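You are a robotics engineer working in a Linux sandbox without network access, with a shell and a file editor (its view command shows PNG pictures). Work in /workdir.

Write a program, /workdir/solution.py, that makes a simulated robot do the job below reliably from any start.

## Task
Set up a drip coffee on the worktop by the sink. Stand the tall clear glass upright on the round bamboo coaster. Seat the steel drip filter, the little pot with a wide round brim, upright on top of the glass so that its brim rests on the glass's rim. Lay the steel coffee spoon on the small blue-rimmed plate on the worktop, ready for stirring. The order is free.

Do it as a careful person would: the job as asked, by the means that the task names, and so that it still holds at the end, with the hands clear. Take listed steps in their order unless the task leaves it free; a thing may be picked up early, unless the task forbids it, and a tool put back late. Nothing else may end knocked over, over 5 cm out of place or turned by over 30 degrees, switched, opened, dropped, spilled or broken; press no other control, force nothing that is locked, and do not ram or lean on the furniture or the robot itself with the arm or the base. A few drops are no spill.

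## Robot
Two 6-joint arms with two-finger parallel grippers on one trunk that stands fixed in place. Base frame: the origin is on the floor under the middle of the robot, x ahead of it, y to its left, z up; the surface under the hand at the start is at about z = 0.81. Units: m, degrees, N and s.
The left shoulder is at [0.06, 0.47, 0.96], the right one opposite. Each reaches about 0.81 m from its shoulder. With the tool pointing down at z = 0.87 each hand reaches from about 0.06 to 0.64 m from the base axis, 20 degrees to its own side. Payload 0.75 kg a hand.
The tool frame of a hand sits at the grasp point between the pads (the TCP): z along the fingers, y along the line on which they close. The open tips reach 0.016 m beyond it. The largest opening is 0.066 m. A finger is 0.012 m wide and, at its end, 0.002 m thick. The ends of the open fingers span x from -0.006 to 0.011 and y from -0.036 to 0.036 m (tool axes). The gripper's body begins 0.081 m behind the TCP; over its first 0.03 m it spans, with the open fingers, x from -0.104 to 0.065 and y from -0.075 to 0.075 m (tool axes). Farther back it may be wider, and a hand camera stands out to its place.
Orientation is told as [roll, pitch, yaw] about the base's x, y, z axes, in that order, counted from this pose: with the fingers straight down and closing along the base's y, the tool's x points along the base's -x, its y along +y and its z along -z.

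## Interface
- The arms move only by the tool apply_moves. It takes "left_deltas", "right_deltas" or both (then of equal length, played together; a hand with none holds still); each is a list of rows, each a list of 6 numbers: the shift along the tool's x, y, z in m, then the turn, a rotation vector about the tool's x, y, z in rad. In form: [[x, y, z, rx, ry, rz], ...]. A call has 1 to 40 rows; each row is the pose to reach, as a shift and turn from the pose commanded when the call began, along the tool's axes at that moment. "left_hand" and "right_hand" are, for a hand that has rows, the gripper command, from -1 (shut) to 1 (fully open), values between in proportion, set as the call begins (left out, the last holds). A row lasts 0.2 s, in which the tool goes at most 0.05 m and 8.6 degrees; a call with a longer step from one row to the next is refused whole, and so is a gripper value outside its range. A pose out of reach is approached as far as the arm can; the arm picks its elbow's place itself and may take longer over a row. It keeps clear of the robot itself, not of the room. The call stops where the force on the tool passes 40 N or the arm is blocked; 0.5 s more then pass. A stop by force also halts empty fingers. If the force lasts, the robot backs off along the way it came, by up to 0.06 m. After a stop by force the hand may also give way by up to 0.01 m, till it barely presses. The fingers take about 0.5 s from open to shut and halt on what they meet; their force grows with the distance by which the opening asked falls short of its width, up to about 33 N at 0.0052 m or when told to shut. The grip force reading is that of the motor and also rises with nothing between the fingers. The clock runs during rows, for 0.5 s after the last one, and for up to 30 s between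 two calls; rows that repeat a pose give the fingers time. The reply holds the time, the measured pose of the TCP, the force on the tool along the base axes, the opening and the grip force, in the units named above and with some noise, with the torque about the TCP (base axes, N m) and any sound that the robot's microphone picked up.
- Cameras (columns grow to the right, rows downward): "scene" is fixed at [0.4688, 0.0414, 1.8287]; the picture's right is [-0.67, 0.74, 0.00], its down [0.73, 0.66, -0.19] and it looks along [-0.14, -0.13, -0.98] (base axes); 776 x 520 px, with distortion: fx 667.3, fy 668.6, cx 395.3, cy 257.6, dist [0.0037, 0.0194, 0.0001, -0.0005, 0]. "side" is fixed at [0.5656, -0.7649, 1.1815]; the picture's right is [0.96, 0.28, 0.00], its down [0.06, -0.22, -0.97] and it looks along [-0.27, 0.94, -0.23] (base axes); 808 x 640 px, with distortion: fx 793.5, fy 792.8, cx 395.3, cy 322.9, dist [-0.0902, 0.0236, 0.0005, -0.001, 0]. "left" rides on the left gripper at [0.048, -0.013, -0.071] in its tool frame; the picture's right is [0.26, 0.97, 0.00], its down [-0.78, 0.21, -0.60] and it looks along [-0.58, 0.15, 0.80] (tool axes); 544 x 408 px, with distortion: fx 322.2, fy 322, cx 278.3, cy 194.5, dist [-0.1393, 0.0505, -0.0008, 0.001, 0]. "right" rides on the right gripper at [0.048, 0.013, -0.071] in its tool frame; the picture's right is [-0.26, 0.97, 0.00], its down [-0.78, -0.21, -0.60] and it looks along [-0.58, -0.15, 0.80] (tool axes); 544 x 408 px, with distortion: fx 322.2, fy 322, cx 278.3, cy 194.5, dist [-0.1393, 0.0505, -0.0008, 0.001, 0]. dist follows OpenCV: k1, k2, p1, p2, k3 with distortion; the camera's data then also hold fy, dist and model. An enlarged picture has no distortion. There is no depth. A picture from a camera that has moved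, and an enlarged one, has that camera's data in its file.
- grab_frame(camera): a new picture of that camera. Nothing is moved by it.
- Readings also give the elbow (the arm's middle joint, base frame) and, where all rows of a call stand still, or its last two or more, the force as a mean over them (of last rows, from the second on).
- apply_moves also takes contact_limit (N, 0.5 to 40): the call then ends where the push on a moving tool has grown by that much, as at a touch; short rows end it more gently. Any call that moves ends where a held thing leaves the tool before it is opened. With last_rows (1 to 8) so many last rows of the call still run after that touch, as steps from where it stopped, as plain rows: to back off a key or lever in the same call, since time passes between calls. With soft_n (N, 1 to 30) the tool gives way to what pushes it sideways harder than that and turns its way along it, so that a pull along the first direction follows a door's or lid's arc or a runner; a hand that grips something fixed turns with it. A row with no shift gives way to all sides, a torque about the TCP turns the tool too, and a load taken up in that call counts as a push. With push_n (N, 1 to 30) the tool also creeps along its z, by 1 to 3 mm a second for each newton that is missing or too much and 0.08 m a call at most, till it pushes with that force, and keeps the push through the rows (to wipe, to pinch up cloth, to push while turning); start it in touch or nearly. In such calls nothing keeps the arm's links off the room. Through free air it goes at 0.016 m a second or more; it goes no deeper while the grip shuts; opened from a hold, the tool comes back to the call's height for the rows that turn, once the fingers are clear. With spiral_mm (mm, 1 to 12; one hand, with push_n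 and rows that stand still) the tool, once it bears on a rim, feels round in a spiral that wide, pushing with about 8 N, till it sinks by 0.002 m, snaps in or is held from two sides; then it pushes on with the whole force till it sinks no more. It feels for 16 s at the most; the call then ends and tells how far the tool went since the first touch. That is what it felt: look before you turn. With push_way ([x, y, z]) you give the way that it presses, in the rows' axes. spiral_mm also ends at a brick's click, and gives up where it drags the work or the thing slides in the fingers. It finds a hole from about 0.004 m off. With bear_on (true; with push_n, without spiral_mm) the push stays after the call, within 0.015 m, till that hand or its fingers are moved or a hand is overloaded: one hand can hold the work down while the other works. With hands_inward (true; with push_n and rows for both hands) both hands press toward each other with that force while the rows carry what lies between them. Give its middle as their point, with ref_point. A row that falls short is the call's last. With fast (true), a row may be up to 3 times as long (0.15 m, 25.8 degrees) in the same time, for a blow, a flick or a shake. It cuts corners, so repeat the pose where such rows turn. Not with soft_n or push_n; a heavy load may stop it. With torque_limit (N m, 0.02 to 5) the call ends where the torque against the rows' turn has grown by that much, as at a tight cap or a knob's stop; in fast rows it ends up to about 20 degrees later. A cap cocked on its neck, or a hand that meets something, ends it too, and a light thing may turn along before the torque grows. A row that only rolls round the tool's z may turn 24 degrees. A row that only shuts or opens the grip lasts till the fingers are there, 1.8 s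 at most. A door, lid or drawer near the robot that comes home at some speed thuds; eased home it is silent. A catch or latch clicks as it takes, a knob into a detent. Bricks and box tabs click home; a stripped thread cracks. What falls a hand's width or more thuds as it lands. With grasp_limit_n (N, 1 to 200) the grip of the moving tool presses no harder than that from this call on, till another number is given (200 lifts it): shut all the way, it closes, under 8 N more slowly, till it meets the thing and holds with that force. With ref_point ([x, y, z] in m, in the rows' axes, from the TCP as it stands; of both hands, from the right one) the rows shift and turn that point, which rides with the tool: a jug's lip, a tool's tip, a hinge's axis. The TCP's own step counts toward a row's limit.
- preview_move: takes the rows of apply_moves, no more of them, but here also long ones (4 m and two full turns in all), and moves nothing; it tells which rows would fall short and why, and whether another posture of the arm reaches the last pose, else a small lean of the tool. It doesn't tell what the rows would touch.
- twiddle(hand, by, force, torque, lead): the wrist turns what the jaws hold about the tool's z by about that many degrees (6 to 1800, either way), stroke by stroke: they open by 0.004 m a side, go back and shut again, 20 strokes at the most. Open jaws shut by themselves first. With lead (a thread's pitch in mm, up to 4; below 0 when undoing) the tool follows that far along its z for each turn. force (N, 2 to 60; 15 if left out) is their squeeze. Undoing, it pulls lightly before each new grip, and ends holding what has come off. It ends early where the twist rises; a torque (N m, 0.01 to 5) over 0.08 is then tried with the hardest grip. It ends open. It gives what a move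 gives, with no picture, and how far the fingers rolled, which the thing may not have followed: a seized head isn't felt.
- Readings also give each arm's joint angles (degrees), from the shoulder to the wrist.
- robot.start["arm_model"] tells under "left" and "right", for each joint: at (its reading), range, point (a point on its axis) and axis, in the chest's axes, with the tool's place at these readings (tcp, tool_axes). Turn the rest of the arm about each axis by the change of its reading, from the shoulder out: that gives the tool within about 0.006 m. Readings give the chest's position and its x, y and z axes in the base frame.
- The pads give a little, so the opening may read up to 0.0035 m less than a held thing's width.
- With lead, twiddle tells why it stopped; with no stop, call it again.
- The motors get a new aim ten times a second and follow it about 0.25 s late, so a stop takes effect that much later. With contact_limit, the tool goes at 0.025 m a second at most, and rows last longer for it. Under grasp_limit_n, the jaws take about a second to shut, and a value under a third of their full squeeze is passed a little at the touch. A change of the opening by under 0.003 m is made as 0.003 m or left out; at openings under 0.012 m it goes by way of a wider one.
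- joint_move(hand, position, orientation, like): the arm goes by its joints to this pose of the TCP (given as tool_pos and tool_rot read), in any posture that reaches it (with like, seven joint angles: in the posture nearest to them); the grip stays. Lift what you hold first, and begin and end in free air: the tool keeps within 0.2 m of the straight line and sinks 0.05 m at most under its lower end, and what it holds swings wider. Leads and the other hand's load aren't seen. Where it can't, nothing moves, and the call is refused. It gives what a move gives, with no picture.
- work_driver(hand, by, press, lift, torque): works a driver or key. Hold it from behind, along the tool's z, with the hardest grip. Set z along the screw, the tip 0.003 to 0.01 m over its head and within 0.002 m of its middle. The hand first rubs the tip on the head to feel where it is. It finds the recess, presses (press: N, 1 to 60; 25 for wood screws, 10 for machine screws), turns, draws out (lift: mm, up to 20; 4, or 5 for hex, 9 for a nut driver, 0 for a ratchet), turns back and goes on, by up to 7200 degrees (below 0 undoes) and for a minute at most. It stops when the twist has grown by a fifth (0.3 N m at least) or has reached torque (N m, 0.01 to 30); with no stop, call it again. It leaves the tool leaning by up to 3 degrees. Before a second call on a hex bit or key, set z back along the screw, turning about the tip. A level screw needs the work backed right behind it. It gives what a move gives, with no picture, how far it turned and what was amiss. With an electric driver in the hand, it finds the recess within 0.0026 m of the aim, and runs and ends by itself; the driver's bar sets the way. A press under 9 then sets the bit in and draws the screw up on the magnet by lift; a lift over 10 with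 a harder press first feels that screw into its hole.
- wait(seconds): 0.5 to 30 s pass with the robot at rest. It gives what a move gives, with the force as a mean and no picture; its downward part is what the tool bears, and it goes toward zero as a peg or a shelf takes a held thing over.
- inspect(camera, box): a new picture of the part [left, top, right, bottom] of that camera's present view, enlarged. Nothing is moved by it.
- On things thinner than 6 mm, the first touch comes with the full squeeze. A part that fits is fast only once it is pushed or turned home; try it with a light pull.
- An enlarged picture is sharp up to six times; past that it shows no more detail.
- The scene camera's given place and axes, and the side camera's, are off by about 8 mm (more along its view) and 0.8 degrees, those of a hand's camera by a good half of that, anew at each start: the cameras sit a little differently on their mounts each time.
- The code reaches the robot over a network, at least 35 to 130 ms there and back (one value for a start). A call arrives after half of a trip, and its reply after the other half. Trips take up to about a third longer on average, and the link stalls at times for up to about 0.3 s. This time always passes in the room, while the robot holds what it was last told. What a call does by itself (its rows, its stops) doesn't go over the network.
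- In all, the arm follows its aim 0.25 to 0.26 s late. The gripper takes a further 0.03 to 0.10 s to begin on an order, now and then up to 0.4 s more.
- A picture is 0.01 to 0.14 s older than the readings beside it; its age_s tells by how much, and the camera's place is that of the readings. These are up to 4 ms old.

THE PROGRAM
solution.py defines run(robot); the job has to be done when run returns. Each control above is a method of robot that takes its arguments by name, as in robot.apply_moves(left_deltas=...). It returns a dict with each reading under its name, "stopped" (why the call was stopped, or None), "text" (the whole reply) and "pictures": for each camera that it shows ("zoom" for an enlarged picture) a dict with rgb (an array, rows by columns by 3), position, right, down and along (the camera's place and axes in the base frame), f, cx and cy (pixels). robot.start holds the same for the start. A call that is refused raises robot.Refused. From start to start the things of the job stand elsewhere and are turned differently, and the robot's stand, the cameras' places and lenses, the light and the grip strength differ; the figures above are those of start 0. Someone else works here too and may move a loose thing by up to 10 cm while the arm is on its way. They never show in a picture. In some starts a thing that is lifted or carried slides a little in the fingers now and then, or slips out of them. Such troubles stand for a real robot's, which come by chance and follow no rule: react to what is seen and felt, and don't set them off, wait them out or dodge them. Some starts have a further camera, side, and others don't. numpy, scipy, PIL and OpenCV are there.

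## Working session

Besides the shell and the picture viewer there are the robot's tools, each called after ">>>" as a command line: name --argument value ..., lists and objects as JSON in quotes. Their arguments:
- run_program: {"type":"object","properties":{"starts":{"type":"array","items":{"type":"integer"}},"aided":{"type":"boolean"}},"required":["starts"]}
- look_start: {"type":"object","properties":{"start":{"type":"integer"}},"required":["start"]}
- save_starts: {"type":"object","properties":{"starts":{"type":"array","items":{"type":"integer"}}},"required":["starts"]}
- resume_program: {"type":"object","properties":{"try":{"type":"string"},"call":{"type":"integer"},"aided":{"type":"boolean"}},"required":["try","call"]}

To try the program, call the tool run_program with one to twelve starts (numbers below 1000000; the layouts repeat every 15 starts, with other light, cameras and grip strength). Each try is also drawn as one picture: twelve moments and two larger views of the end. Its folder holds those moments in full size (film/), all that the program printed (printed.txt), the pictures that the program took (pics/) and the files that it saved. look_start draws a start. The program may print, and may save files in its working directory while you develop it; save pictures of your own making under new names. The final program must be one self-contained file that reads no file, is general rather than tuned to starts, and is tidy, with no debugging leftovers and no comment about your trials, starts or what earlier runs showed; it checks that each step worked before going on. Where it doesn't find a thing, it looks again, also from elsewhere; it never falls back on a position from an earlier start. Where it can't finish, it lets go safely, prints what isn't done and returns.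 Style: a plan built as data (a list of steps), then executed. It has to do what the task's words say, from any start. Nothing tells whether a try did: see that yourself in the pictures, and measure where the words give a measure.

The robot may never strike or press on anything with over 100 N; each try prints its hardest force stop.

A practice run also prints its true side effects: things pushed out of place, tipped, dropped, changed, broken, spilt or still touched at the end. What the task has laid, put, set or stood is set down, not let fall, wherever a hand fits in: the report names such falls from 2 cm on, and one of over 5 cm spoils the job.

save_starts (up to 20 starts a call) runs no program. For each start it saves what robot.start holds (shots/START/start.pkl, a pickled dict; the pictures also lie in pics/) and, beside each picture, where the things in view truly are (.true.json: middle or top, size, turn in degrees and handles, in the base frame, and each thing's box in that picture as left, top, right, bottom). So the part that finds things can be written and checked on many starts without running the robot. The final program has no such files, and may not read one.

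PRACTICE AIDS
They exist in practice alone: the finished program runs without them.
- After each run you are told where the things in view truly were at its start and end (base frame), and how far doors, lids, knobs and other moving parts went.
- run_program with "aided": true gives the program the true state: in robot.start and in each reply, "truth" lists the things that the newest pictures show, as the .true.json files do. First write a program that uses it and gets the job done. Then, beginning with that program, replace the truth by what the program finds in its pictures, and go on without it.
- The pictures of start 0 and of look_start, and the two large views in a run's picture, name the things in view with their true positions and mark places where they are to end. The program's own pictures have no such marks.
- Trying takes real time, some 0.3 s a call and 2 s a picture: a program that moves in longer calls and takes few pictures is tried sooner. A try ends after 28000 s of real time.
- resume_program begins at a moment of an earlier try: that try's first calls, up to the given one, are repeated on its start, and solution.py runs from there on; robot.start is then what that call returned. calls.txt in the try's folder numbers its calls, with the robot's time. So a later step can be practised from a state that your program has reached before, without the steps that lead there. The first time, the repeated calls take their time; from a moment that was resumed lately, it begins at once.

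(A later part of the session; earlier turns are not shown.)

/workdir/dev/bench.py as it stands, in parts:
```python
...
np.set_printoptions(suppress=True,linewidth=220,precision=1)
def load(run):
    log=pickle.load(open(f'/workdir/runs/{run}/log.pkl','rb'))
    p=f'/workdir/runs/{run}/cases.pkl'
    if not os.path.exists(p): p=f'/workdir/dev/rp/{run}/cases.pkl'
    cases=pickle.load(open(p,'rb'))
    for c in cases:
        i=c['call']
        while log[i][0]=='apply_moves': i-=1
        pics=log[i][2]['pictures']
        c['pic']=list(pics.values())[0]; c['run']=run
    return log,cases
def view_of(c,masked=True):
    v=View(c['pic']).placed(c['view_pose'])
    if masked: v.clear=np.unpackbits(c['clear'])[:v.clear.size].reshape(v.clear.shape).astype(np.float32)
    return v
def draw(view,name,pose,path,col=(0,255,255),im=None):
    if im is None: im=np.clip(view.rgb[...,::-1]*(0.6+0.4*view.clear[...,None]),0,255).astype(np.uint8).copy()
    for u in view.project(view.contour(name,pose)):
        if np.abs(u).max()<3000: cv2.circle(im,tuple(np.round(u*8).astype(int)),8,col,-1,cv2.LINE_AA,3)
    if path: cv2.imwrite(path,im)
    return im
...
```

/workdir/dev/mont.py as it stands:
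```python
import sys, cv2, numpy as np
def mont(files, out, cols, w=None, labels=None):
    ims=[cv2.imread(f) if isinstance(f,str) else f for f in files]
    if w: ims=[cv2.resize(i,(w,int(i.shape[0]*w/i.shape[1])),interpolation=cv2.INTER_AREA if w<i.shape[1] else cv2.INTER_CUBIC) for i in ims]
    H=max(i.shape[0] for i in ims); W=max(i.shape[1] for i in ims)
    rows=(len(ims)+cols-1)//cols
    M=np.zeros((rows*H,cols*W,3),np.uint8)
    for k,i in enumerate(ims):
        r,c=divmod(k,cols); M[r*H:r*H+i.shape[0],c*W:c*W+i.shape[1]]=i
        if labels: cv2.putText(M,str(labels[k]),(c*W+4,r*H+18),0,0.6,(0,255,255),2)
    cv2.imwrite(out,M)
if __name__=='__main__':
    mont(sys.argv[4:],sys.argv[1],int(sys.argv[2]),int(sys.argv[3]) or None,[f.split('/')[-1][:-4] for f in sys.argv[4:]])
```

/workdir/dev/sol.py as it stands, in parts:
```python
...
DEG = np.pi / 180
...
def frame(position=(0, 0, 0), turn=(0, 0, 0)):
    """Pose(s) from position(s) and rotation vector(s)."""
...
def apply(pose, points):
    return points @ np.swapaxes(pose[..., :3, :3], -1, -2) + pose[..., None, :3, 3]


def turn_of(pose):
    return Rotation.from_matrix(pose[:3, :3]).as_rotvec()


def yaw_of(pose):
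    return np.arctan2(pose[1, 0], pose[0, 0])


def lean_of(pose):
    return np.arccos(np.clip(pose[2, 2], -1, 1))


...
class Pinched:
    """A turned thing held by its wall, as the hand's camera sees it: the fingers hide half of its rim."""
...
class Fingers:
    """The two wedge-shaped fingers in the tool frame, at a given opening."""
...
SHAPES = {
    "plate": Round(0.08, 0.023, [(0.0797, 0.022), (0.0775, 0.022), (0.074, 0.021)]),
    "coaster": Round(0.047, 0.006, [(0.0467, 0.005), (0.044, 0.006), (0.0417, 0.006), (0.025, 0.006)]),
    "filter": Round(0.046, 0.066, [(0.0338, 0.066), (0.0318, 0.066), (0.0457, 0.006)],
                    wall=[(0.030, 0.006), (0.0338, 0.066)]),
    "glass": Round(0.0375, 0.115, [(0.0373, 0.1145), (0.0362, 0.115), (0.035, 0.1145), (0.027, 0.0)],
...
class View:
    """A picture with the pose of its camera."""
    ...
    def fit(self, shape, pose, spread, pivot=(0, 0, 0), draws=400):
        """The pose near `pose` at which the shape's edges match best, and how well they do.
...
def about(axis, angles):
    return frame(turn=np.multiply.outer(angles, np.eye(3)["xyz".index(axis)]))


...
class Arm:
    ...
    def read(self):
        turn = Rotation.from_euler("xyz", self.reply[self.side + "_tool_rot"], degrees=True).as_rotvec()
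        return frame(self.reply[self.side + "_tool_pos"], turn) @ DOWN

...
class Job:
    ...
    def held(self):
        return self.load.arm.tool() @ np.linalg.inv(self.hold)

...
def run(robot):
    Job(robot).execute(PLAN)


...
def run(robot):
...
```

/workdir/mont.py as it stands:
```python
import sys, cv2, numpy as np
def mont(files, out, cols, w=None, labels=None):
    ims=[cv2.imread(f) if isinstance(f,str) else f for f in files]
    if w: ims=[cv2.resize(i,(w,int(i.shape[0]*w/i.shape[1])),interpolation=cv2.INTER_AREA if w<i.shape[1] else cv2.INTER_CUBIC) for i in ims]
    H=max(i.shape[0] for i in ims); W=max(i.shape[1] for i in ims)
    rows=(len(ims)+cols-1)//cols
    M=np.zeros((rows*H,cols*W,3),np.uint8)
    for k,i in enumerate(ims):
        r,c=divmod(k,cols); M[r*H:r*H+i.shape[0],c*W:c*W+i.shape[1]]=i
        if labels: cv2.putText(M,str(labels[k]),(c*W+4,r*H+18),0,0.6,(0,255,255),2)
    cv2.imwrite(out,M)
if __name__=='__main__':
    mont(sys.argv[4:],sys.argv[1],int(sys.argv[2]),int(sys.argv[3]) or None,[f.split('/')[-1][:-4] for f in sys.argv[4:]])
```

```bash
cd /workdir/runs; grep -cE "grab_frame|inspect" 010_start7/calls.txt; ls 010_start7/pics/*.png | wc -l; ls 010_start7/pics | head -8; cat 010_start7/pics/269_zoom.json | tr -d ' \n'; echo; cd ../dev; python3 - <<'E'
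s=open('bench.py').read()
a=s.index('def load(run):'); b=s.index('def view_of')
s=s[:a]+'''import glob,json
def pictures(run):
    calls=[l.split() for l in open(f'/workdir/runs/{run}/calls.txt') if l[0].isdigit()]
    idx=[int(c[0]) for c in calls if c[3] in('grab_frame','inspect')]
    files=[f for f in sorted(glob.glob(f'/workdir/runs/{run}/pics/*.png'),key=lambda f:int(os.path.basename(f).split('_')[0])) if not os.path.basename(f).startswith('000')]
    assert len(idx)==len(files),(len(idx),len(files))
    return dict(zip(idx,files))
def pic(f):
    d=json.load(open(f[:-4]+'.json')); d['rgb']=cv2.imread(f)[...,::-1]; return d
def load(run):
    p=f'/workdir/runs/{run}/cases.pkl'
    if not os.path.exists(p): p=f'/workdir/dev/rp/{run}/cases.pkl'
    cases=pickle.load(open(p,'rb')); P=pictures(run)
    for c in cases:
        c['file']=P[max(i for i in P if i<=c['call'])]; c['run']=run
    return P,cases
'''+s[b:]
s=s.replace("View(c['pic'])","View(pic(c['file']))")
open('bench.py','w').write(s)
E
python3 - <<'E'
import sys; sys.path.insert(0,'/workdir/dev')
from bench import *
np.set_printoptions(precision=4)
P,cases=load('010_start7')
for i in range(133,146):
    if i in P:
        d=pic(P[i]); print(i,P[i][-14:],np.array(d['position']),np.array(d['along']),d.get('age_s'))
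E
```

```text
120
124
000_left.json
000_left.png
000_right.json
000_right.png
000_scene.json
000_scene.png
000_side.json
000_side.png
{"position":[0.0063,0.1471,1.2283],"right":[0.7531,0.6554,-0.0575],"down":[0.3772,-0.3586,0.854],"along":[0.5391,-0.6647,-0.5173],"f":1263.5,"cx":253.3,"cy":364.3,"age_s":0.037}
134 s/159_left.png [0.0122 0.1489 1.2267] [ 0.575  -0.6629 -0.4794] 0.023
135 s/160_zoom.png [0.012  0.1488 1.2269] [ 0.5748 -0.6636 -0.4789] 0.024
137 /163_right.png [ 0.2803 -0.0581  0.9976] [ 0.4553  0.5218 -0.7215] 0.048
139 /165_right.png [ 0.2825 -0.0519  0.9672] [ 0.4768  0.5194 -0.7091] 0.028
143 /169_right.png [ 0.284  -0.0432  0.9427] [ 0.4724  0.5298 -0.7044] 0.019
144 s/170_zoom.png [0.0111 0.1477 1.2275] [ 0.573  -0.6673 -0.4756] 0.034
145 /171_right.png [ 0.2838 -0.0427  0.9434] [ 0.4729  0.5312 -0.703 ] 0.029
```

```bash
cd /workdir/runs; for s in 2 3 5 7 12 14; do echo "=== $s"; grep -E "(grasp (left|right)|pick sees|shut|held|down) +glass" 010_start$s/printed.txt | head -22 | cut -c1-175 | sed -e 's/| sh.*//' -e 's/  */ /g' | grep -v "pick sees" ; done | head -120
```

```text
=== 2
[ 11 7.2s] grasp right glass [550. -50.1 867.5] lean [0. 0.] v=[60. 70. 35.251 0.035 0.059 0.192] | -true [ 3. 8.9 -0.5] tilt 0
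[ 20 35.7s] shut glass [549.2 -47.8 868.3] lean [-0.3 -0.2] v=0.0062 | -true [-0.8 4.2 -1.7] tilt 5
[ 22 37.1s] held glass [551.7 -54.5 877.3] lean [-2. 6.4] v=[ 0.3518 0.0062 0.0013 -5.4537 3.5858 -0. ] | -true [ 2.7 0.5 -1.7] tilt 4 
[ 25 41.6s] held glass [457.8 -15.6 883.9] lean [ 0.6 -0.4] v=[ 0.4283 0.0062 0.0002 0.626 -0.2834 0. ] | -true [ 1.8 1.4 -2.1] tilt 5 
[ 27 45.9s] held glass [307. -32.3 894.9] lean [-0.8 -0.6] v=[ 0.4438 0.0062 0.0004 0.3744 -1.4418 0. ] | -true [ 2. 3.7 -1.1] tilt 4 
[ 31 49.3s] watch held glass [301.7 -26.9 887. ] lean [-0.2 -2.6] v=0.3853 | -true [-0.3 6.1 -2. ] tilt 4
[ 32 49.3s] held glass [305.7 -26.8 889.3] lean [-0.4 -2.4] v=[ 0.3431 0.0062 0.0005 0.2148 -1.959 -0.0038] | -true [ 3.7 6.2 -0.7] tilt 4 
[ 35 53.1s] watch held glass [304.8 -22.2 884.9] lean [-1.2 -1.1] v=0.4085 | -true [ 2.8 14.8 1.9] tilt 2
[ 36 53.1s] held glass [308. -26.9 882.8] lean [-1.3 -1.1] v=[ 0.4421 0.0062 0.0003 -0.7665 -1.4238 -0.0011] | -true [ 6. 10.1 -0.2] tilt 2 
[ 38 57.4s] down glass [305.3 -33.8 873.1] lean [-0.4 -0.2] v=0.001 | -true [ 6.3 10.2 -0.9] tilt 0
=== 3
[ 11 10.9s] grasp right glass [ 468.2 -210.1 867.5] lean [0. 0.] v=[40. 60. 4.5 0.034 0.101 0.131] | -true [-5.8 5.9 -0.5] tilt 0
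[ 20 39.0s] shut glass [ 469. -212.4 866.4] lean [0.1 0.2] v=0.0036 | -true [-5. 2.6 -1.6] tilt 0
[ 22 40.6s] held glass [ 466.8 -210.1 880.7] lean [ 0.9 -0.1] v=[ 0.4636 0.0036 0.0008 0.4073 0.2387 -0. ] | -true [-6.2 3.9 -0.3] tilt 1 
[ 25 44.0s] held glass [ 418.7 -157.3 884.8] lean [-0.1 0.2] v=[ 0.4813 0.0036 0.0016 -0.2902 0.0504 0. ] | -true [-6.3 3.7 0.8] tilt 0 
[ 27 47.8s] held glass [ 314.9 -102.4 892.1] lean [-0. -0.6] v=[ 0.4983 0.0036 -0.0002 0.1911 -0.3078 -0. ] | -true [-7.1 3.6 2.1] tilt 1 
[ 30 50.2s] watch held glass [315.9 -95.1 887.8] lean [-0.2 -0.1] v=0.4693 | -true [-5.1 9.9 2.8] tilt 0
[ 31 50.2s] held glass [ 314.1 -100.7 887.1] lean [-0.1 0. ] v=[ 0.4902 0.0036 0.0003 -0.0882 0.1394 -0.0002] | -true [-6.9 3.3 2.1] tilt 0 
[ 33 53.1s] watch held glass [ 313.6 -100.3 882.2] lean [-0.1 -0.3] v=0.4578 | -true [-5.4 8.7 2.2] tilt 0
[ 34 53.1s] held glass [ 311.6 -106.6 881.9] lean [ 0. -0.1] v=[ 0.5122 0.0036 -0.0005 0.0371 -0.2413 0.0001] | -true [-7.4 2.4 1.9] tilt 0 
[ 36 57.6s] down glass [ 314.9 -106.6 875.9] lean [-0.2 0. ] v=0.001 | -true [-6.1 3.4 1.9] tilt 0
[ 37 58.8s] down glass [ 314.4 -105.6 875.8] lean [-0.5 -0.2] v=0.004 | -true [-6.6 3.4 1.8] tilt 1
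=== 5
[ 11 8.2s] grasp right glass [555.3 -99.1 867.5] lean [0. 0.] v=[60. 60. 30.305 0.035 0.071 0.215] | -true [-4.7 -9.1 -0.5] tilt 0
[ 21 35.8s] shut glass [555.5 -96.5 868.4] lean [-0.3 -0.3] v=0.0058 | -true [ -7.5 -14.5 -0.6] tilt 4
[ 23 37.2s] held glass [552.2 -94.8 870.3] lean [-0.9 0.1] v=[ 0.2938 0.0034 -0.0075 -1.1487 -1.0231 0. ] | -true [-10.8 -14.8 -0.7] tilt 5 
[ 24 37.2s] held glass [556.8 -89.3 872.2] lean [-3.9 -3.3] v=[ 0.4434 0.0034 0.0006 -0.7924 -4.4947 -0. ] | -true [-6.2 -9.3 0.2] tilt 5 
[ 25 42.9s] down glass [561.4 -86.4 869.2] lean [-0.3 -0. ] v=0.001 | -true [-6.6 -9.4 1.2] tilt 0
[ 26 44.1s] down glass [561.5 -86. 868.8] lean [-0.4 -0.1] v=0.004 | -true [-5.5 -9. 0.8] tilt 0
[ 36 61.5s] grasp right glass [561.9 -85.2 867.5] lean [0. 0.] v=[60. 60. 35.251 0.035 0.061 0.222] | -true [-6.1 -8.2 -0.5] tilt 0
[ 47 88.5s] shut glass [563.6 -86.4 866.9] lean [-0.1 0.1] v=0.0078 | -true [ -4.4 -13.4 -1.1] tilt 1
[ 49 90.0s] held glass [559.8 -79.3 879.6] lean [-0.9 -3.6] v=[ 0.4662 0.007 0.0001 0.8373 -4.1472 -0. ] | -true [ -8.2 -10.3 0.6] tilt 4 
[ 51 90.0s] held glass [560.1 -78.9 880.9] lean [-0.9 -3.8] v=[ 0.4659 0.007 0.0001 0.0513 -0.0926 0. ] | -true [-7.9 -9.9 0.9] tilt 4 
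[ 52 94.8s] down glass [562.7 -73.3 869.8] lean [-0.5 -0.5] v=0.001 | -true [-7.3 -9.3 1.8] tilt 1
[ 53 96.0s] down glass [562.8 -72.8 869.6] lean [-0.9 -0.6] v=0.004 | -true [-7.2 -9.8 1.6] tilt 1
[136 259.9s] grasp right glass [564.9 -72.1 867.5] lean [0. 0.] v=[60. 60. 35.251 0.035 0.052 0.223] | -true [-7.1 -9.1 -0.5] tilt 0
[147 282.7s] shut glass [567.2 -70.9 868.2] lean [-0.2 -0.3] v=0.0083 | -true [ -6.8 -13.9 -0.8] tilt 2
[149 284.1s] held glass [569.2 -62.4 879.2] lean [-2.6 -4.6] v=[ 0.4667 0.0066 0.0002 -0.0547 -5.8081 0. ] | -true [ -6.8 -10.4 1.2] tilt 6 
[152 291.2s] held glass [431.5 -82.5 893.7] lean [-0.7 -0.3] v=[ 0.4511 0.0065 -0.0001 -0.4973 -0.0241 -0. ] | -true [-6.5 -9.5 0.7] tilt 1 
=== 7
[ 11 10.2s] grasp right glass [ 598.5 -181.9 867.5] lean [0. 0.] v=[70. 60. 25.376 0.034 0.064 0.291] | -true [12.5 -6.9 -0.5] tilt 0
[ 20 37.7s] shut glass [ 600.7 -182.2 868.4] lean [-0.3 -0.1] v=0.0044 | -true [ 8.7 -14.2 -1.6] tilt 6
[ 22 39.1s] held glass [ 596.4 -185.2 876. ] lean [0.2 6.7] v=[ 0.2811 0.0044 -0.0011 -2.7018 5.6852 0. ] | -true [ 8.4 -15.2 -3. ] tilt 5 
[ 24 39.1s] held glass [ 596.3 -185.5 876.9] lean [0. 7.1] v=[ 0.2791 0.0044 -0.0001 -0.1001 0.4272 0. ] | -true [ 8.3 -16.5 -3.1] tilt 5 
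[ 25 44.8s] down glass [ 597.4 -192.3 867.5] lean [-0.3 0. ] v=0.001 | -true [ 7.4 -14.3 -3.5] tilt 8
[ 35 62.4s] grasp right glass [ 600.5 -178.3 867.5] lean [0. 0.] v=[70. 60. 25.376 0.034 0.063 0.287] | -true [11.5 -6.3 -0.5] tilt 0
[ 44 87.0s] shut glass [ 603. -178.1 870.2] lean [-0.4 -0.1] v=0.0063 | -true [ 9. -16.1 1.2] tilt 4
[ 46 88.4s] held glass [ 597.7 -181.5 879.4] lean [0.2 4. ] v=[ 0.2983 0.0059 -0.0007 -1.6768 3.2074 0. ] | -true [ 7.7 -19.5 0.4] tilt 3 
[ 49 92.5s] held glass [ 503.9 -165.1 886.9] lean [-0. -0.1] v=[ 0.3469 0.0059 -0.0003 0.1802 -0.1944 -0. ] | -true [ 6.9 -18.1 -1.1] tilt 6 
[ 51 96.3s] held glass [ 407.4 -171.8 885.4] lean [-1.1 0.4] v=[ 0.2835 0.0056 -0.0006 -1.367 -0.0621 0. ] | -true [ 3.4 -21.8 -3.6] tilt 11 
[ 53 100.0s] held glass [ 312.6 -207.4 892. ] lean [-1. 0.4] v=[ 0.2746 0.0056 0.0004 -1.4233 0.0662 -0. ] | -true [ 4.6 -22.4 -5. ] tilt 10 
[ 58 104.3s] watch held glass [ 322.2 -202.3 889.2] lean [-5.7 -6.2] v=0.3091 | -true [ 13.2 -16.3 -2.8] tilt 10
[ 59 104.3s] held glass [ 317. -202.2 891.7] lean [-5.7 -6. ] v=[ 0.1733 0.0056 0.0033 -1.2904 -7.5956 -0.0056] | -true [ 8. -16.2 -1.3] tilt 10 
[ 61 108.3s] watch held glass [ 313.2 -195.6 882.5] lean [-0.4 -2.6] v=0.3714 | -true [12.2 -5.6 -0.5] tilt 2
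[ 62 108.3s] held glass [ 309.5 -206.3 887. ] lean [-0.3 -2.9] v=[ 0.259 0.0052 0.0059 0.1585 -3.0779 0.0042] | -true [ 8.5 -16.3 4. ] tilt 2 
[ 64 113.2s] down glass [ 312.3 -209.7 878.8] lean [-0.6 -0.5] v=0.001 | -true [ 9.3 -15.7 4.8] tilt 1
[ 65 114.6s] down glass [ 312.8 -208.9 878.4] lean [-0.8 -1.2] v=0.004 | -true [ 8.8 -15.9 4.4] tilt 1
=== 12
[ 11 7.3s] grasp right glass [516.1 -18.7 867.5] lean [0. 0.] v=[70. 60. 35.251 0.035 0.063 0.195] | -true [-20.9 12.3 -0.5] tilt 0
[ 21 37.5s] shut glass [516. -14.3 869.8] lean [-0.5 -0.5] v=0.0043 | -true [-27. 7.7 -0.2] tilt 6
[ 23 38.9s] held glass [515.9 -20.1 872.7] lean [-3.2 5.1] v=[ 0.3324 0.0043 -0.0008 -5.2514 2.8594 0. ] | -true [-23.1 4.9 -1.3] tilt 5 
[ 26 43.1s] held glass [428. 3.2 887. ] lean [-0.9 -0.4] v=[ 0.355 0.0043 0.0001 -0.7601 -1.0158 0. ] | -true [-22. 7.2 -1. ] tilt 5 
[ 28 47.8s] held glass [274.4 -27.8 892.8] lean [-1.7 -3.1] v=[ 0.4199 0.0043 0.0015 0.2138 -3.802 -0. ] | -true [-21.6 12.2 0.8] tilt 4 
[ 32 51.4s] watch held glass [270.5 -28. 888.3] lean [ 1.1 -0.4] v=0.3909 | -true [-23.5 17. 1.3] tilt 1
[ 33 51.4s] held glass [273.2 -31.2 886.3] lean [ 0.6 -0.1] v=[ 0.3934 0.0043 -0. 0.2353 0.1291 0.0006] | -true [-20.8 12.8 -0.7] tilt 1 
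[ 35 54.5s] watch held glass [273.5 -33. 885.2] lean [ 0.3 -0.3] v=0.3905 | -true [-22.5 17. 2.2] tilt 0
[ 36 54.5s] held glass [275.6 -37.9 883.1] lean [-0.1 0.1] v=[ 0.3811 0.0043 -0.0001 0.1621 0.0022 0.0002] | -true [-20.4 13.1 0.1] tilt 0 
[ 38 59.0s] down glass [275.7 -34.9 873.8] lean [-0.2 -0.1] v=0.001 | -true [-21.3 13.1 -0.2] tilt 0
=== 14
[ 11 6.6s] grasp right glass [558.1 -14.3 867.5] lean [0. 0.] v=[60. 50. 40.21 0.035 0.045 0.099] | -true [ 9.1 17.7 -0.5] tilt 0
[ 20 36.0s] shut glass [560. -14.9 867. ] lean [-0.3 -0.1] v=0.009 | -true [12. 15.1 -1. ] tilt 2
[ 22 37.6s] held glass [563. -0.2 877.6] lean [-3.9 -7.2] v=[ 0.472 0.0064 0.0011 -0.0174 -8.9985 0. ] | -true [10. 17.8 0.6] tilt 8 
[ 25 42.4s] held glass [481.1 32.1 879.4] lean [-0.8 -2.3] v=[ 0.4618 0.0055 -0.0009 0.0978 -2.9849 -0. ] | -true [ 9.1 18.1 1.4] tilt 2 
[ 27 46.7s] held glass [335. 55.7 893.2] lean [-0.6 -0.1] v=[ 0.4618 0.0055 -0.0004 -0.6752 -0.2191 -0. ] | -true [12. 15.7 1.2] tilt 0 
[ 30 49.0s] watch held glass [330.2 59.5 886.4] lean [ 1.1 -0. ] v=0.4618 | -true [11.2 21.5 2.4] tilt 1
[ 31 49.0s] held glass [328.6 54.8 884.8] lean [ 1. -0.2] v=[ 0.4786 0.0055 0.0004 0.7367 0.5732 -0.0015] | -true [ 9.6 16.8 0.8] tilt 1 
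[ 33 51.8s] watch held glass [331.4 58.1 885. ] lean [0.1 0.4] v=0.483 | -true [10.4 21.1 2. ] tilt 0
[ 34 51.8s] held glass [329.4 53.8 884.1] lean [0. 0.2] v=[ 0.4489 0.0055 -0.0001 -0.0114 0.0549 0. ] | -true [ 9.4 16.8 1.1] tilt 0 
[ 35 55.4s] down glass [328.8 53.8 874.8] lean [-0.1 0.1] v=0.001 | -true [ 8.8 16.8 0.8] tilt 0
```

```bash
cd /workdir/dev; R=../runs; grep -E "(pick sees|at grasp) +glass" $R/010_start{7,2,12}/printed.txt | cut -c9-175 | sed -e 's/| sh.*//' -e 's/  */ /g'; python3 mont.py ../v/a.png 4 470 $R/010_start7/dbg/0{43,42,41}_picksees* $R/010_start7/dbg/0{46,51,62}_held_glass.jpg $R/010_start2/dbg/0{22,27}_held_glass.jpg $R/010_start12/dbg/0{23,28}_held_glass.jpg $R/010_start5/dbg/023_held_glass.jpg 2>&1 | tail -1; ls $R/010_start7/dbg | head -14 | tr '\n' ' '
```

```text
010_start7/printed.txt:[ 16 30.6s] pick sees glass [ 599.1 -182.4 867.5] lean [0. 0.] v=0.426 | -true [13.1 -7.4 -0.5] tilt 0 
010_start7/printed.txt:[ 18 32.8s] pick sees glass [ 599. -182.5 867.5] lean [0. 0.] v=0.3922 | -true [13. -7.5 -0.5] tilt 0 
010_start7/printed.txt:[ 19 35.9s] at grasp glass [ 600.4 -183.2 868.7] lean [-0.4 0. ] v=0.0017 | -true [14.4 -8.2 0.7] tilt 0
010_start7/printed.txt:[ 40 80.1s] pick sees glass [ 602.1 -179.3 867.5] lean [0. 0.] v=0.4302 | -true [13.1 -7.3 -0.5] tilt 0 
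010_start7/printed.txt:[ 42 82.1s] pick sees glass [ 601.2 -179.4 867.5] lean [0. 0.] v=0.4315 | -true [12.2 -7.4 -0.5] tilt 0 
010_start7/printed.txt:[ 43 85.3s] at grasp glass [ 601.6 -178.9 869.1] lean [-0.2 -0.1] v=0.0016 | -true [12.6 -6.9 1.1] tilt 0
010_start2/printed.txt:[ 16 28.6s] pick sees glass [549.8 -49.2 867.5] lean [0. 0.] v=0.438 | -true [ 2.8 9.8 -0.5] tilt 0 
010_start2/printed.txt:[ 18 30.9s] pick sees glass [549.7 -48.8 867.5] lean [0. 0.] v=0.4139 | -true [ 2.7 10.2 -0.5] tilt 0 
010_start2/printed.txt:[ 19 34.0s] at grasp glass [549.4 -49.6 867.9] lean [-0.2 0.1] v=0.0009 | -true [ 2.4 9.4 -0.1] tilt 0
010_start12/printed.txt:[ 16 28.4s] pick sees glass [514.6 -16.6 867.5] lean [0. 0.] v=0.4181 | -true [-22.4 14.4 -0.5] tilt 0 
010_start12/printed.txt:[ 19 32.0s] pick sees glass [513.9 -16.7 867.5] lean [0. 0.] v=0.4564 | -true [-23.1 14.3 -0.5] tilt 0 
010_start12/printed.txt:[ 20 35.2s] at grasp glass [515.1 -15.8 869. ] lean [-0.2 -0.2] v=0.0021 | -true [-21.9 15.2 1. ] tilt 0
AttributeError: 'NoneType' object has no attribute 'shape'
014_confirm_coaster.jpg 016_picksees_glass.jpg 018_picksees_glass.jpg 022_held_glass.jpg 023_confirm_coaster.jpg 024_held_glass.jpg 038_confirm_coaster.jpg 040_picksees_glass.jpg 042_picksees_glass.jpg 046_held_glass.jpg 047_confirm_coaster.jpg 049_held_glass.jpg 051_held_glass.jpg 053_held_glass.jpg 
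```

```bash
cd /workdir/dev; R=../runs; python3 mont.py ../v/a.png 3 600 $R/010_start7/dbg/042_picksees* $R/010_start7/dbg/0{46,51}_held_glass.jpg $R/010_start2/dbg/0{22,27}_held_glass.jpg $R/010_start12/dbg/023_held_glass.jpg
```

```text
(no output)
```

View /workdir/v/a.png

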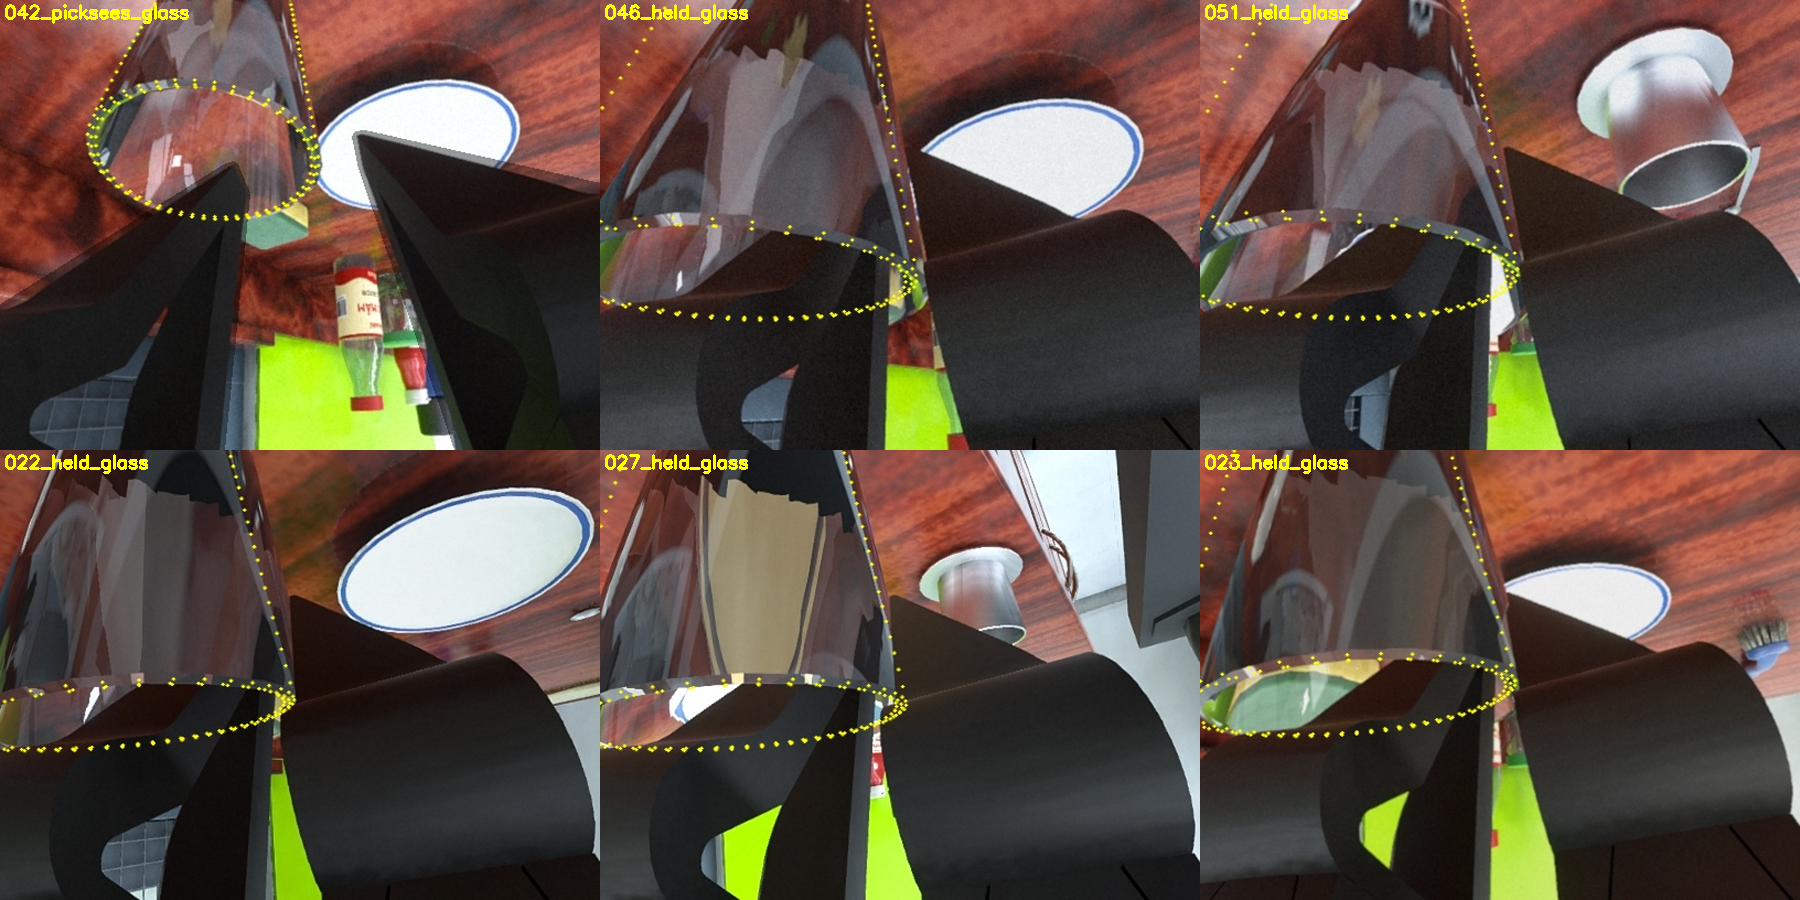

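```bash
cd /workdir/dev; cat > b_held3.py <<'E'
from bench import *
import time,re
from multiprocessing import Pool
name=sys.argv[1]
def one(run):
    cv2.setNumThreads(1)
    P,cases=load(run); out=[]; hold=None
    off=np.median([c['pose'][:3,3]+[0,0,SHAPES[c['name']].height/2]-c['truth']['centre'] for c in cases if c['what']=='pick sees' and c['truth'] and c['value']>.3],0)*[1,1,0]
    for c in cases:
        if c['what']=='pick sees': hold=None
        if c['what']=='held' and c['name']==name:
            first=hold is None
            if first: hold=nominal=np.linalg.inv(c['held'])@c['tool']
            v=view_of(c,False); fits=[]; held=c['tool']@np.linalg.inv(hold); tips=apply(hold,Fingers.tip[None])[0]
            for slide in np.arange(0,0.04,0.007):
              for yaw in ((0,-0.2,0.2) if slide==0 else (0,)):
                guess=held@frame(tips,(0,0,yaw))@frame(-tips)@frame((0,0,-slide))
                pose,score=v.fit(Pinched(SHAPES[name]),guess,[0.001,0.001,0.003,0.05,0.06,0.12],tips+[0,0,slide],draws=700); fits.append((score-0.02*(slide>0),pose))
            score,pose=max(fits,key=lambda f:f[0])
            pose=pose@about('z',-yaw_of(np.linalg.inv(held)@pose))
            hold=np.linalg.inv(pose)@c['tool']; t=c['truth']
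            e=(pose[:3,3]+pose[:3,2]*SHAPES[name].height/2-t['centre']-off)*1000 if t else np.zeros(3)
            rel=nominal@np.linalg.inv(hold)
            out.append(f"{run[4:]:8s}{c['call']:4d} {'F' if first else ' '} t{180-lean_of(nominal)/DEG:3.0f} sc {score:.2f} (was {c['value'][0]:.2f}) err {e} lean {lean_of(pose)/DEG:.1f} true {t and t['tilt']} | tips {apply(hold,Fingers.tip[None])[0]*1000} nominal {apply(nominal,Fingers.tip[None])[0]*1000} rot {turn_of(rel)[:2]/DEG}")
            draw(v,name,pose,f'/workdir/v/b/{run[4:]}_{c["call"]:03d}.jpg')
    return out
if __name__=='__main__':
    for o in Pool(2).map(one,sys.argv[2:]): print('\n'.join(o))
E
rm -f ../v/b/*; time python3 b_held3.py glass 010_start{2,3,5,7,12,14} 009_start{1,13}
```

```text
start2    22 F t 35 sc 0.34 (was 0.35) err [ 7.3  1.6 -1.7] lean 4.8 true 4 | tips [ 4.8 37.3 89. ] nominal [15.  33.9 86.7] rot [-5.3 -1.9]
start2    25   t 35 sc 0.41 (was 0.43) err [ 6.3  1.3 -1.2] lean 5.1 true 5 | tips [ 5.4 36.7 88.9] nominal [15.  33.9 86.7] rot [-5.4 -1.8]
start2    27   t 35 sc 0.46 (was 0.44) err [ 3.2 -0.  -1.4] lean 3.0 true 4 | tips [ 6.7 34.7 89.1] nominal [15.  33.9 86.7] rot [-4.6 -0.3]
start2    32   t 35 sc 0.44 (was 0.34) err [ 4.8  2.4 -1.5] lean 3.6 true 4 | tips [ 4.7 35.3 88.9] nominal [15.  33.9 86.7] rot [-4.3 -1.3]
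start2    36   t 35 sc 0.42 (was 0.44) err [ 4.1  1.7 -0.9] lean 1.5 true 2 | tips [ 5.5 34.3 88.6] nominal [15.  33.9 86.7] rot [-4.9 -1.3]
start3    22 F t  5 sc 0.47 (was 0.46) err [-0.1 -1.  -0.2] lean 0.7 true 1 | tips [-3.1 32.  74. ] nominal [-2.9 32.8 75. ] rot [0.1 0.3]
start3    25   t  5 sc 0.48 (was 0.48) err [ 0.  -1.3  0.8] lean 0.1 true 0 | tips [-2.8 31.1 72.5] nominal [-2.9 32.8 75. ] rot [0.2 0.2]
start3    27   t  5 sc 0.51 (was 0.50) err [-1.  -1.4  2.4] lean 0.4 true 1 | tips [-2.9 30.8 72.3] nominal [-2.9 32.8 75. ] rot [0.2 0.2]
start3    31   t  5 sc 0.52 (was 0.49) err [-0.6 -1.5  1.7] lean 0.2 true 0 | tips [-3.  31.1 72.7] nominal [-2.9 32.8 75. ] rot [0.3 0. ]
start3    34   t  5 sc 0.53 (was 0.51) err [-1.1 -2.6  2.1] lean 0.3 true 0 | tips [-2.9 31.1 72.6] nominal [-2.9 32.8 75. ] rot [0.2 0.3]
start5    23 F t 30 sc 0.39 (was 0.29) err [-0.1 -1.2 -0.3] lean 5.6 true 5 | tips [ 6.8 33.3 89.4] nominal [15.  33.4 81.3] rot [-2.6 -5.7]
start5    24   t 30 sc 0.47 (was 0.44) err [-0.6 -1.5 -0.1] lean 5.0 true 5 | tips [ 6.7 33.  89.4] nominal [15.  33.4 81.3] rot [-2.3 -5.3]
start5    49 F t 35 sc 0.40 (was 0.47) err [ 4.2 -1.8 -1.1] lean 4.5 true 4 | tips [ 7.1 35.5 88.7] nominal [15.  33.9 86.7] rot [-1.4 -4.9]
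start5    51   t 35 sc 0.42 (was 0.47) err [ 4.7 -1.5 -0.9] lean 4.4 true 4 | tips [ 6.9 35.5 89. ] nominal [15.  33.9 86.7] rot [-1.7 -4.6]
start5   149 F t 35 sc 0.38 (was 0.47) err [-3.7 -6.3 -0.7] lean 1.7 true 6 | tips [ 9.9 32.1 88.4] nominal [15.  33.9 86.7] rot [-0.1 -2.3]
start5   152   t 35 sc 0.44 (was 0.45) err [ 3.2 -1.4 -0.8] lean 1.9 true 1 | tips [ 4.8 35.5 88.9] nominal [15.  33.9 86.7] rot [-1.7 -6.2]
start5   154   t 35 sc 0.44 (was 0.43) err [ 2.  -0.5  0.4] lean 0.7 true 1 | tips [ 5.2 34.8 88.4] nominal [15.  33.9 86.7] rot [-1.6 -6.1]
start5   158   t 35 sc 0.46 (was 0.40) err [ 2.3 -0.3 -0.7] lean 0.2 true 1 | tips [ 4.8 34.8 88.5] nominal [15.  33.9 86.7] rot [-1.4 -6.1]
start5   161   t 35 sc 0.44 (was 0.42) err [ 1.7 -0.6 -0.7] lean 1.1 true 0 | tips [ 4.8 34.8 88.5] nominal [15.  33.9 86.7] rot [-1.5 -6.2]
start7    22 F t 25 sc 0.30 (was 0.28) err [ 4.5  7.1 -4.7] lean 2.9 true 5 | tips [-0.1 33.9 83.7] nominal [13.5 33.2 78.7] rot [-3.3  0.3]
start7    24   t 25 sc 0.30 (was 0.28) err [ 4.5  6.4 -5.3] lean 2.7 true 5 | tips [-0.4 33.9 84. ] nominal [13.5 33.2 78.7] rot [-2.9  0.6]
start7    46 F t 25 sc 0.40 (was 0.30) err [ -8.4 -13.9   3.4] lean 2.9 true 3 | tips [20.4 29.4 77.9] nominal [13.5 33.2 78.7] rot [-0.9  2.2]
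start7    49   t 25 sc 0.45 (was 0.35) err [-10.1 -14.1   3.1] lean 1.7 true 6 | tips [21.7 29.1 76.7] nominal [13.5 33.2 78.7] rot [-1.4  1.5]
start7    51   t 25 sc 0.32 (was 0.28) err [-11.1 -16.4   0.3] lean 3.0 true 11 | tips [18.7 31.2 79.7] nominal [13.5 33.2 78.7] rot [-4.6  2.4]
start7    53   t 25 sc 0.33 (was 0.27) err [-11.  -15.9  -2.4] lean 1.0 true 10 | tips [17.9 31.5 80.7] nominal [13.5 33.2 78.7] rot [-4.3  3. ]
start7    59   t 25 sc 0.36 (was 0.17) err [-12.6 -16.9  -1.9] lean 1.0 true 10 | tips [18.4 31.7 81.5] nominal [13.5 33.2 78.7] rot [-4.5  4. ]
start7    62   t 25 sc 0.38 (was 0.26) err [-13.7 -18.1   3.6] lean 9.3 true 2 | tips [20.5 31.1 80.5] nominal [13.5 33.2 78.7] rot [-4.5  3.9]
start12   23 F t 35 sc 0.37 (was 0.33) err [5.6 3.5 0. ] lean 5.9 true 5 | tips [ 6.4 35.8 89.9] nominal [15.  33.9 86.7] rot [-5.9 -3.3]
start12   26   t 35 sc 0.42 (was 0.35) err [5.6 2.1 0.3] lean 5.3 true 5 | tips [ 6.1 35.1 90.8] nominal [15.  33.9 86.7] rot [-6.4 -2.6]
start12   28   t 35 sc 0.43 (was 0.42) err [2.8 0.3 0.9] lean 3.6 true 4 | tips [ 7.6 34.7 90.6] nominal [15.  33.9 86.7] rot [-6.4 -1.9]
start12   33   t 35 sc 0.44 (was 0.39) err [ 3.3  0.8 -0.6] lean 0.2 true 1 | tips [ 8.  34.5 90.3] nominal [15.  33.9 86.7] rot [-6. -2.]
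start12   36   t 35 sc 0.44 (was 0.38) err [4.  1.1 0.3] lean 0.7 true 0 | tips [ 7.9 34.7 90.3] nominal [15.  33.9 86.7] rot [-6.  -2.1]
start14   22 F t 40 sc 0.45 (was 0.47) err [ 3.  -0.5  0.2] lean 8.5 true 8 | tips [ 4.6 35.1 90.7] nominal [15.  34.3 91.3] rot [ 0.4 -9.2]
start14   25   t 40 sc 0.45 (was 0.46) err [ 1.7 -0.8  0.9] lean 2.7 true 2 | tips [ 3.6 33.8 92. ] nominal [15.  34.3 91.3] rot [ -0.7 -12.4]
start14   27   t 40 sc 0.48 (was 0.46) err [ 2.2 -3.2  0.8] lean 0.5 true 0 | tips [ 3.6 33.9 92.2] nominal [15.  34.3 91.3] rot [ -0.4 -12.1]
start14   31   t 40 sc 0.49 (was 0.48) err [ 0.  -2.1  0.8] lean 0.8 true 1 | tips [ 4.8 32.4 91.3] nominal [15.  34.3 91.3] rot [  0.  -11.9]
start14   34   t 40 sc 0.47 (was 0.45) err [-0.2 -1.9  1.2] lean 0.3 true 0 | tips [ 4.8 32.4 91.2] nominal [15.  34.3 91.3] rot [  0.2 -11.9]
start1    33 F t 45 sc 0.39 (was 0.47) err [4.6 1.3 4.4] lean 2.0 true 6 | tips [ 7.  37.6 85. ] nominal [14.1 33.9 86.7] rot [ 1.6 -1.7]
start1    37   t 45 sc 0.40 (was 0.46) err [12.1 -6.6  4. ] lean 3.3 true 4 | tips [-2.6 38.1 83.8] nominal [14.1 33.9 86.7] rot [ 2.2 -3.5]
start1    43   t 45 sc 0.43 (was 0.45) err [13.8 -6.5 -8.2] lean 5.7 true 5 | tips [-8.3 37.  96.2] nominal [14.1 33.9 86.7] rot [1.1 2.9]
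start13   21 F t 40 sc 0.41 (was 0.36) err [ 9.2 11.1 -0.2] lean 4.4 true 5 | tips [-3.2 37.8 85.3] nominal [12.9 33.7 84.4] rot [-0.5  3.5]
start13   24   t 40 sc 0.39 (was 0.47) err [3.7 0.7 1.3] lean 4.6 true 4 | tips [ 4.8 35.9 83.9] nominal [12.9 33.7 84.4] rot [0.1 2.8]
start13   30   t 40 sc 0.39 (was 0.48) err [ 3.6  1.6 -7.9] lean 3.0 true 8 | tips [ 3.2 36.7 91.7] nominal [12.9 33.7 84.4] rot [2.7 4.2]
start13   53 F t  5 sc 0.54 (was 0.44) err [-0.6  0.1 -1.2] lean 1.0 true 1 | tips [  0.5 -31.9  76.1] nominal [ -0.  -32.8  75. ] rot [1.3 0.1]
start13   56   t  5 sc 0.53 (was 0.44) err [-0.2 -0.9 -0.5] lean 0.7 true 0 | tips [ -0.9 -31.6  75.7] nominal [ -0.  -32.8  75. ] rot [1.3 0.8]
start13   65   t  5 sc 0.55 (was 0.45) err [ 0.5 -1.1  0.1] lean 0.9 true 0 | tips [ -0.9 -31.7  75.2] nominal [ -0.  -32.8  75. ] rot [1.4 1. ]
real	0m39.948s
user	1m1.224s
sys	0m11.299s
```

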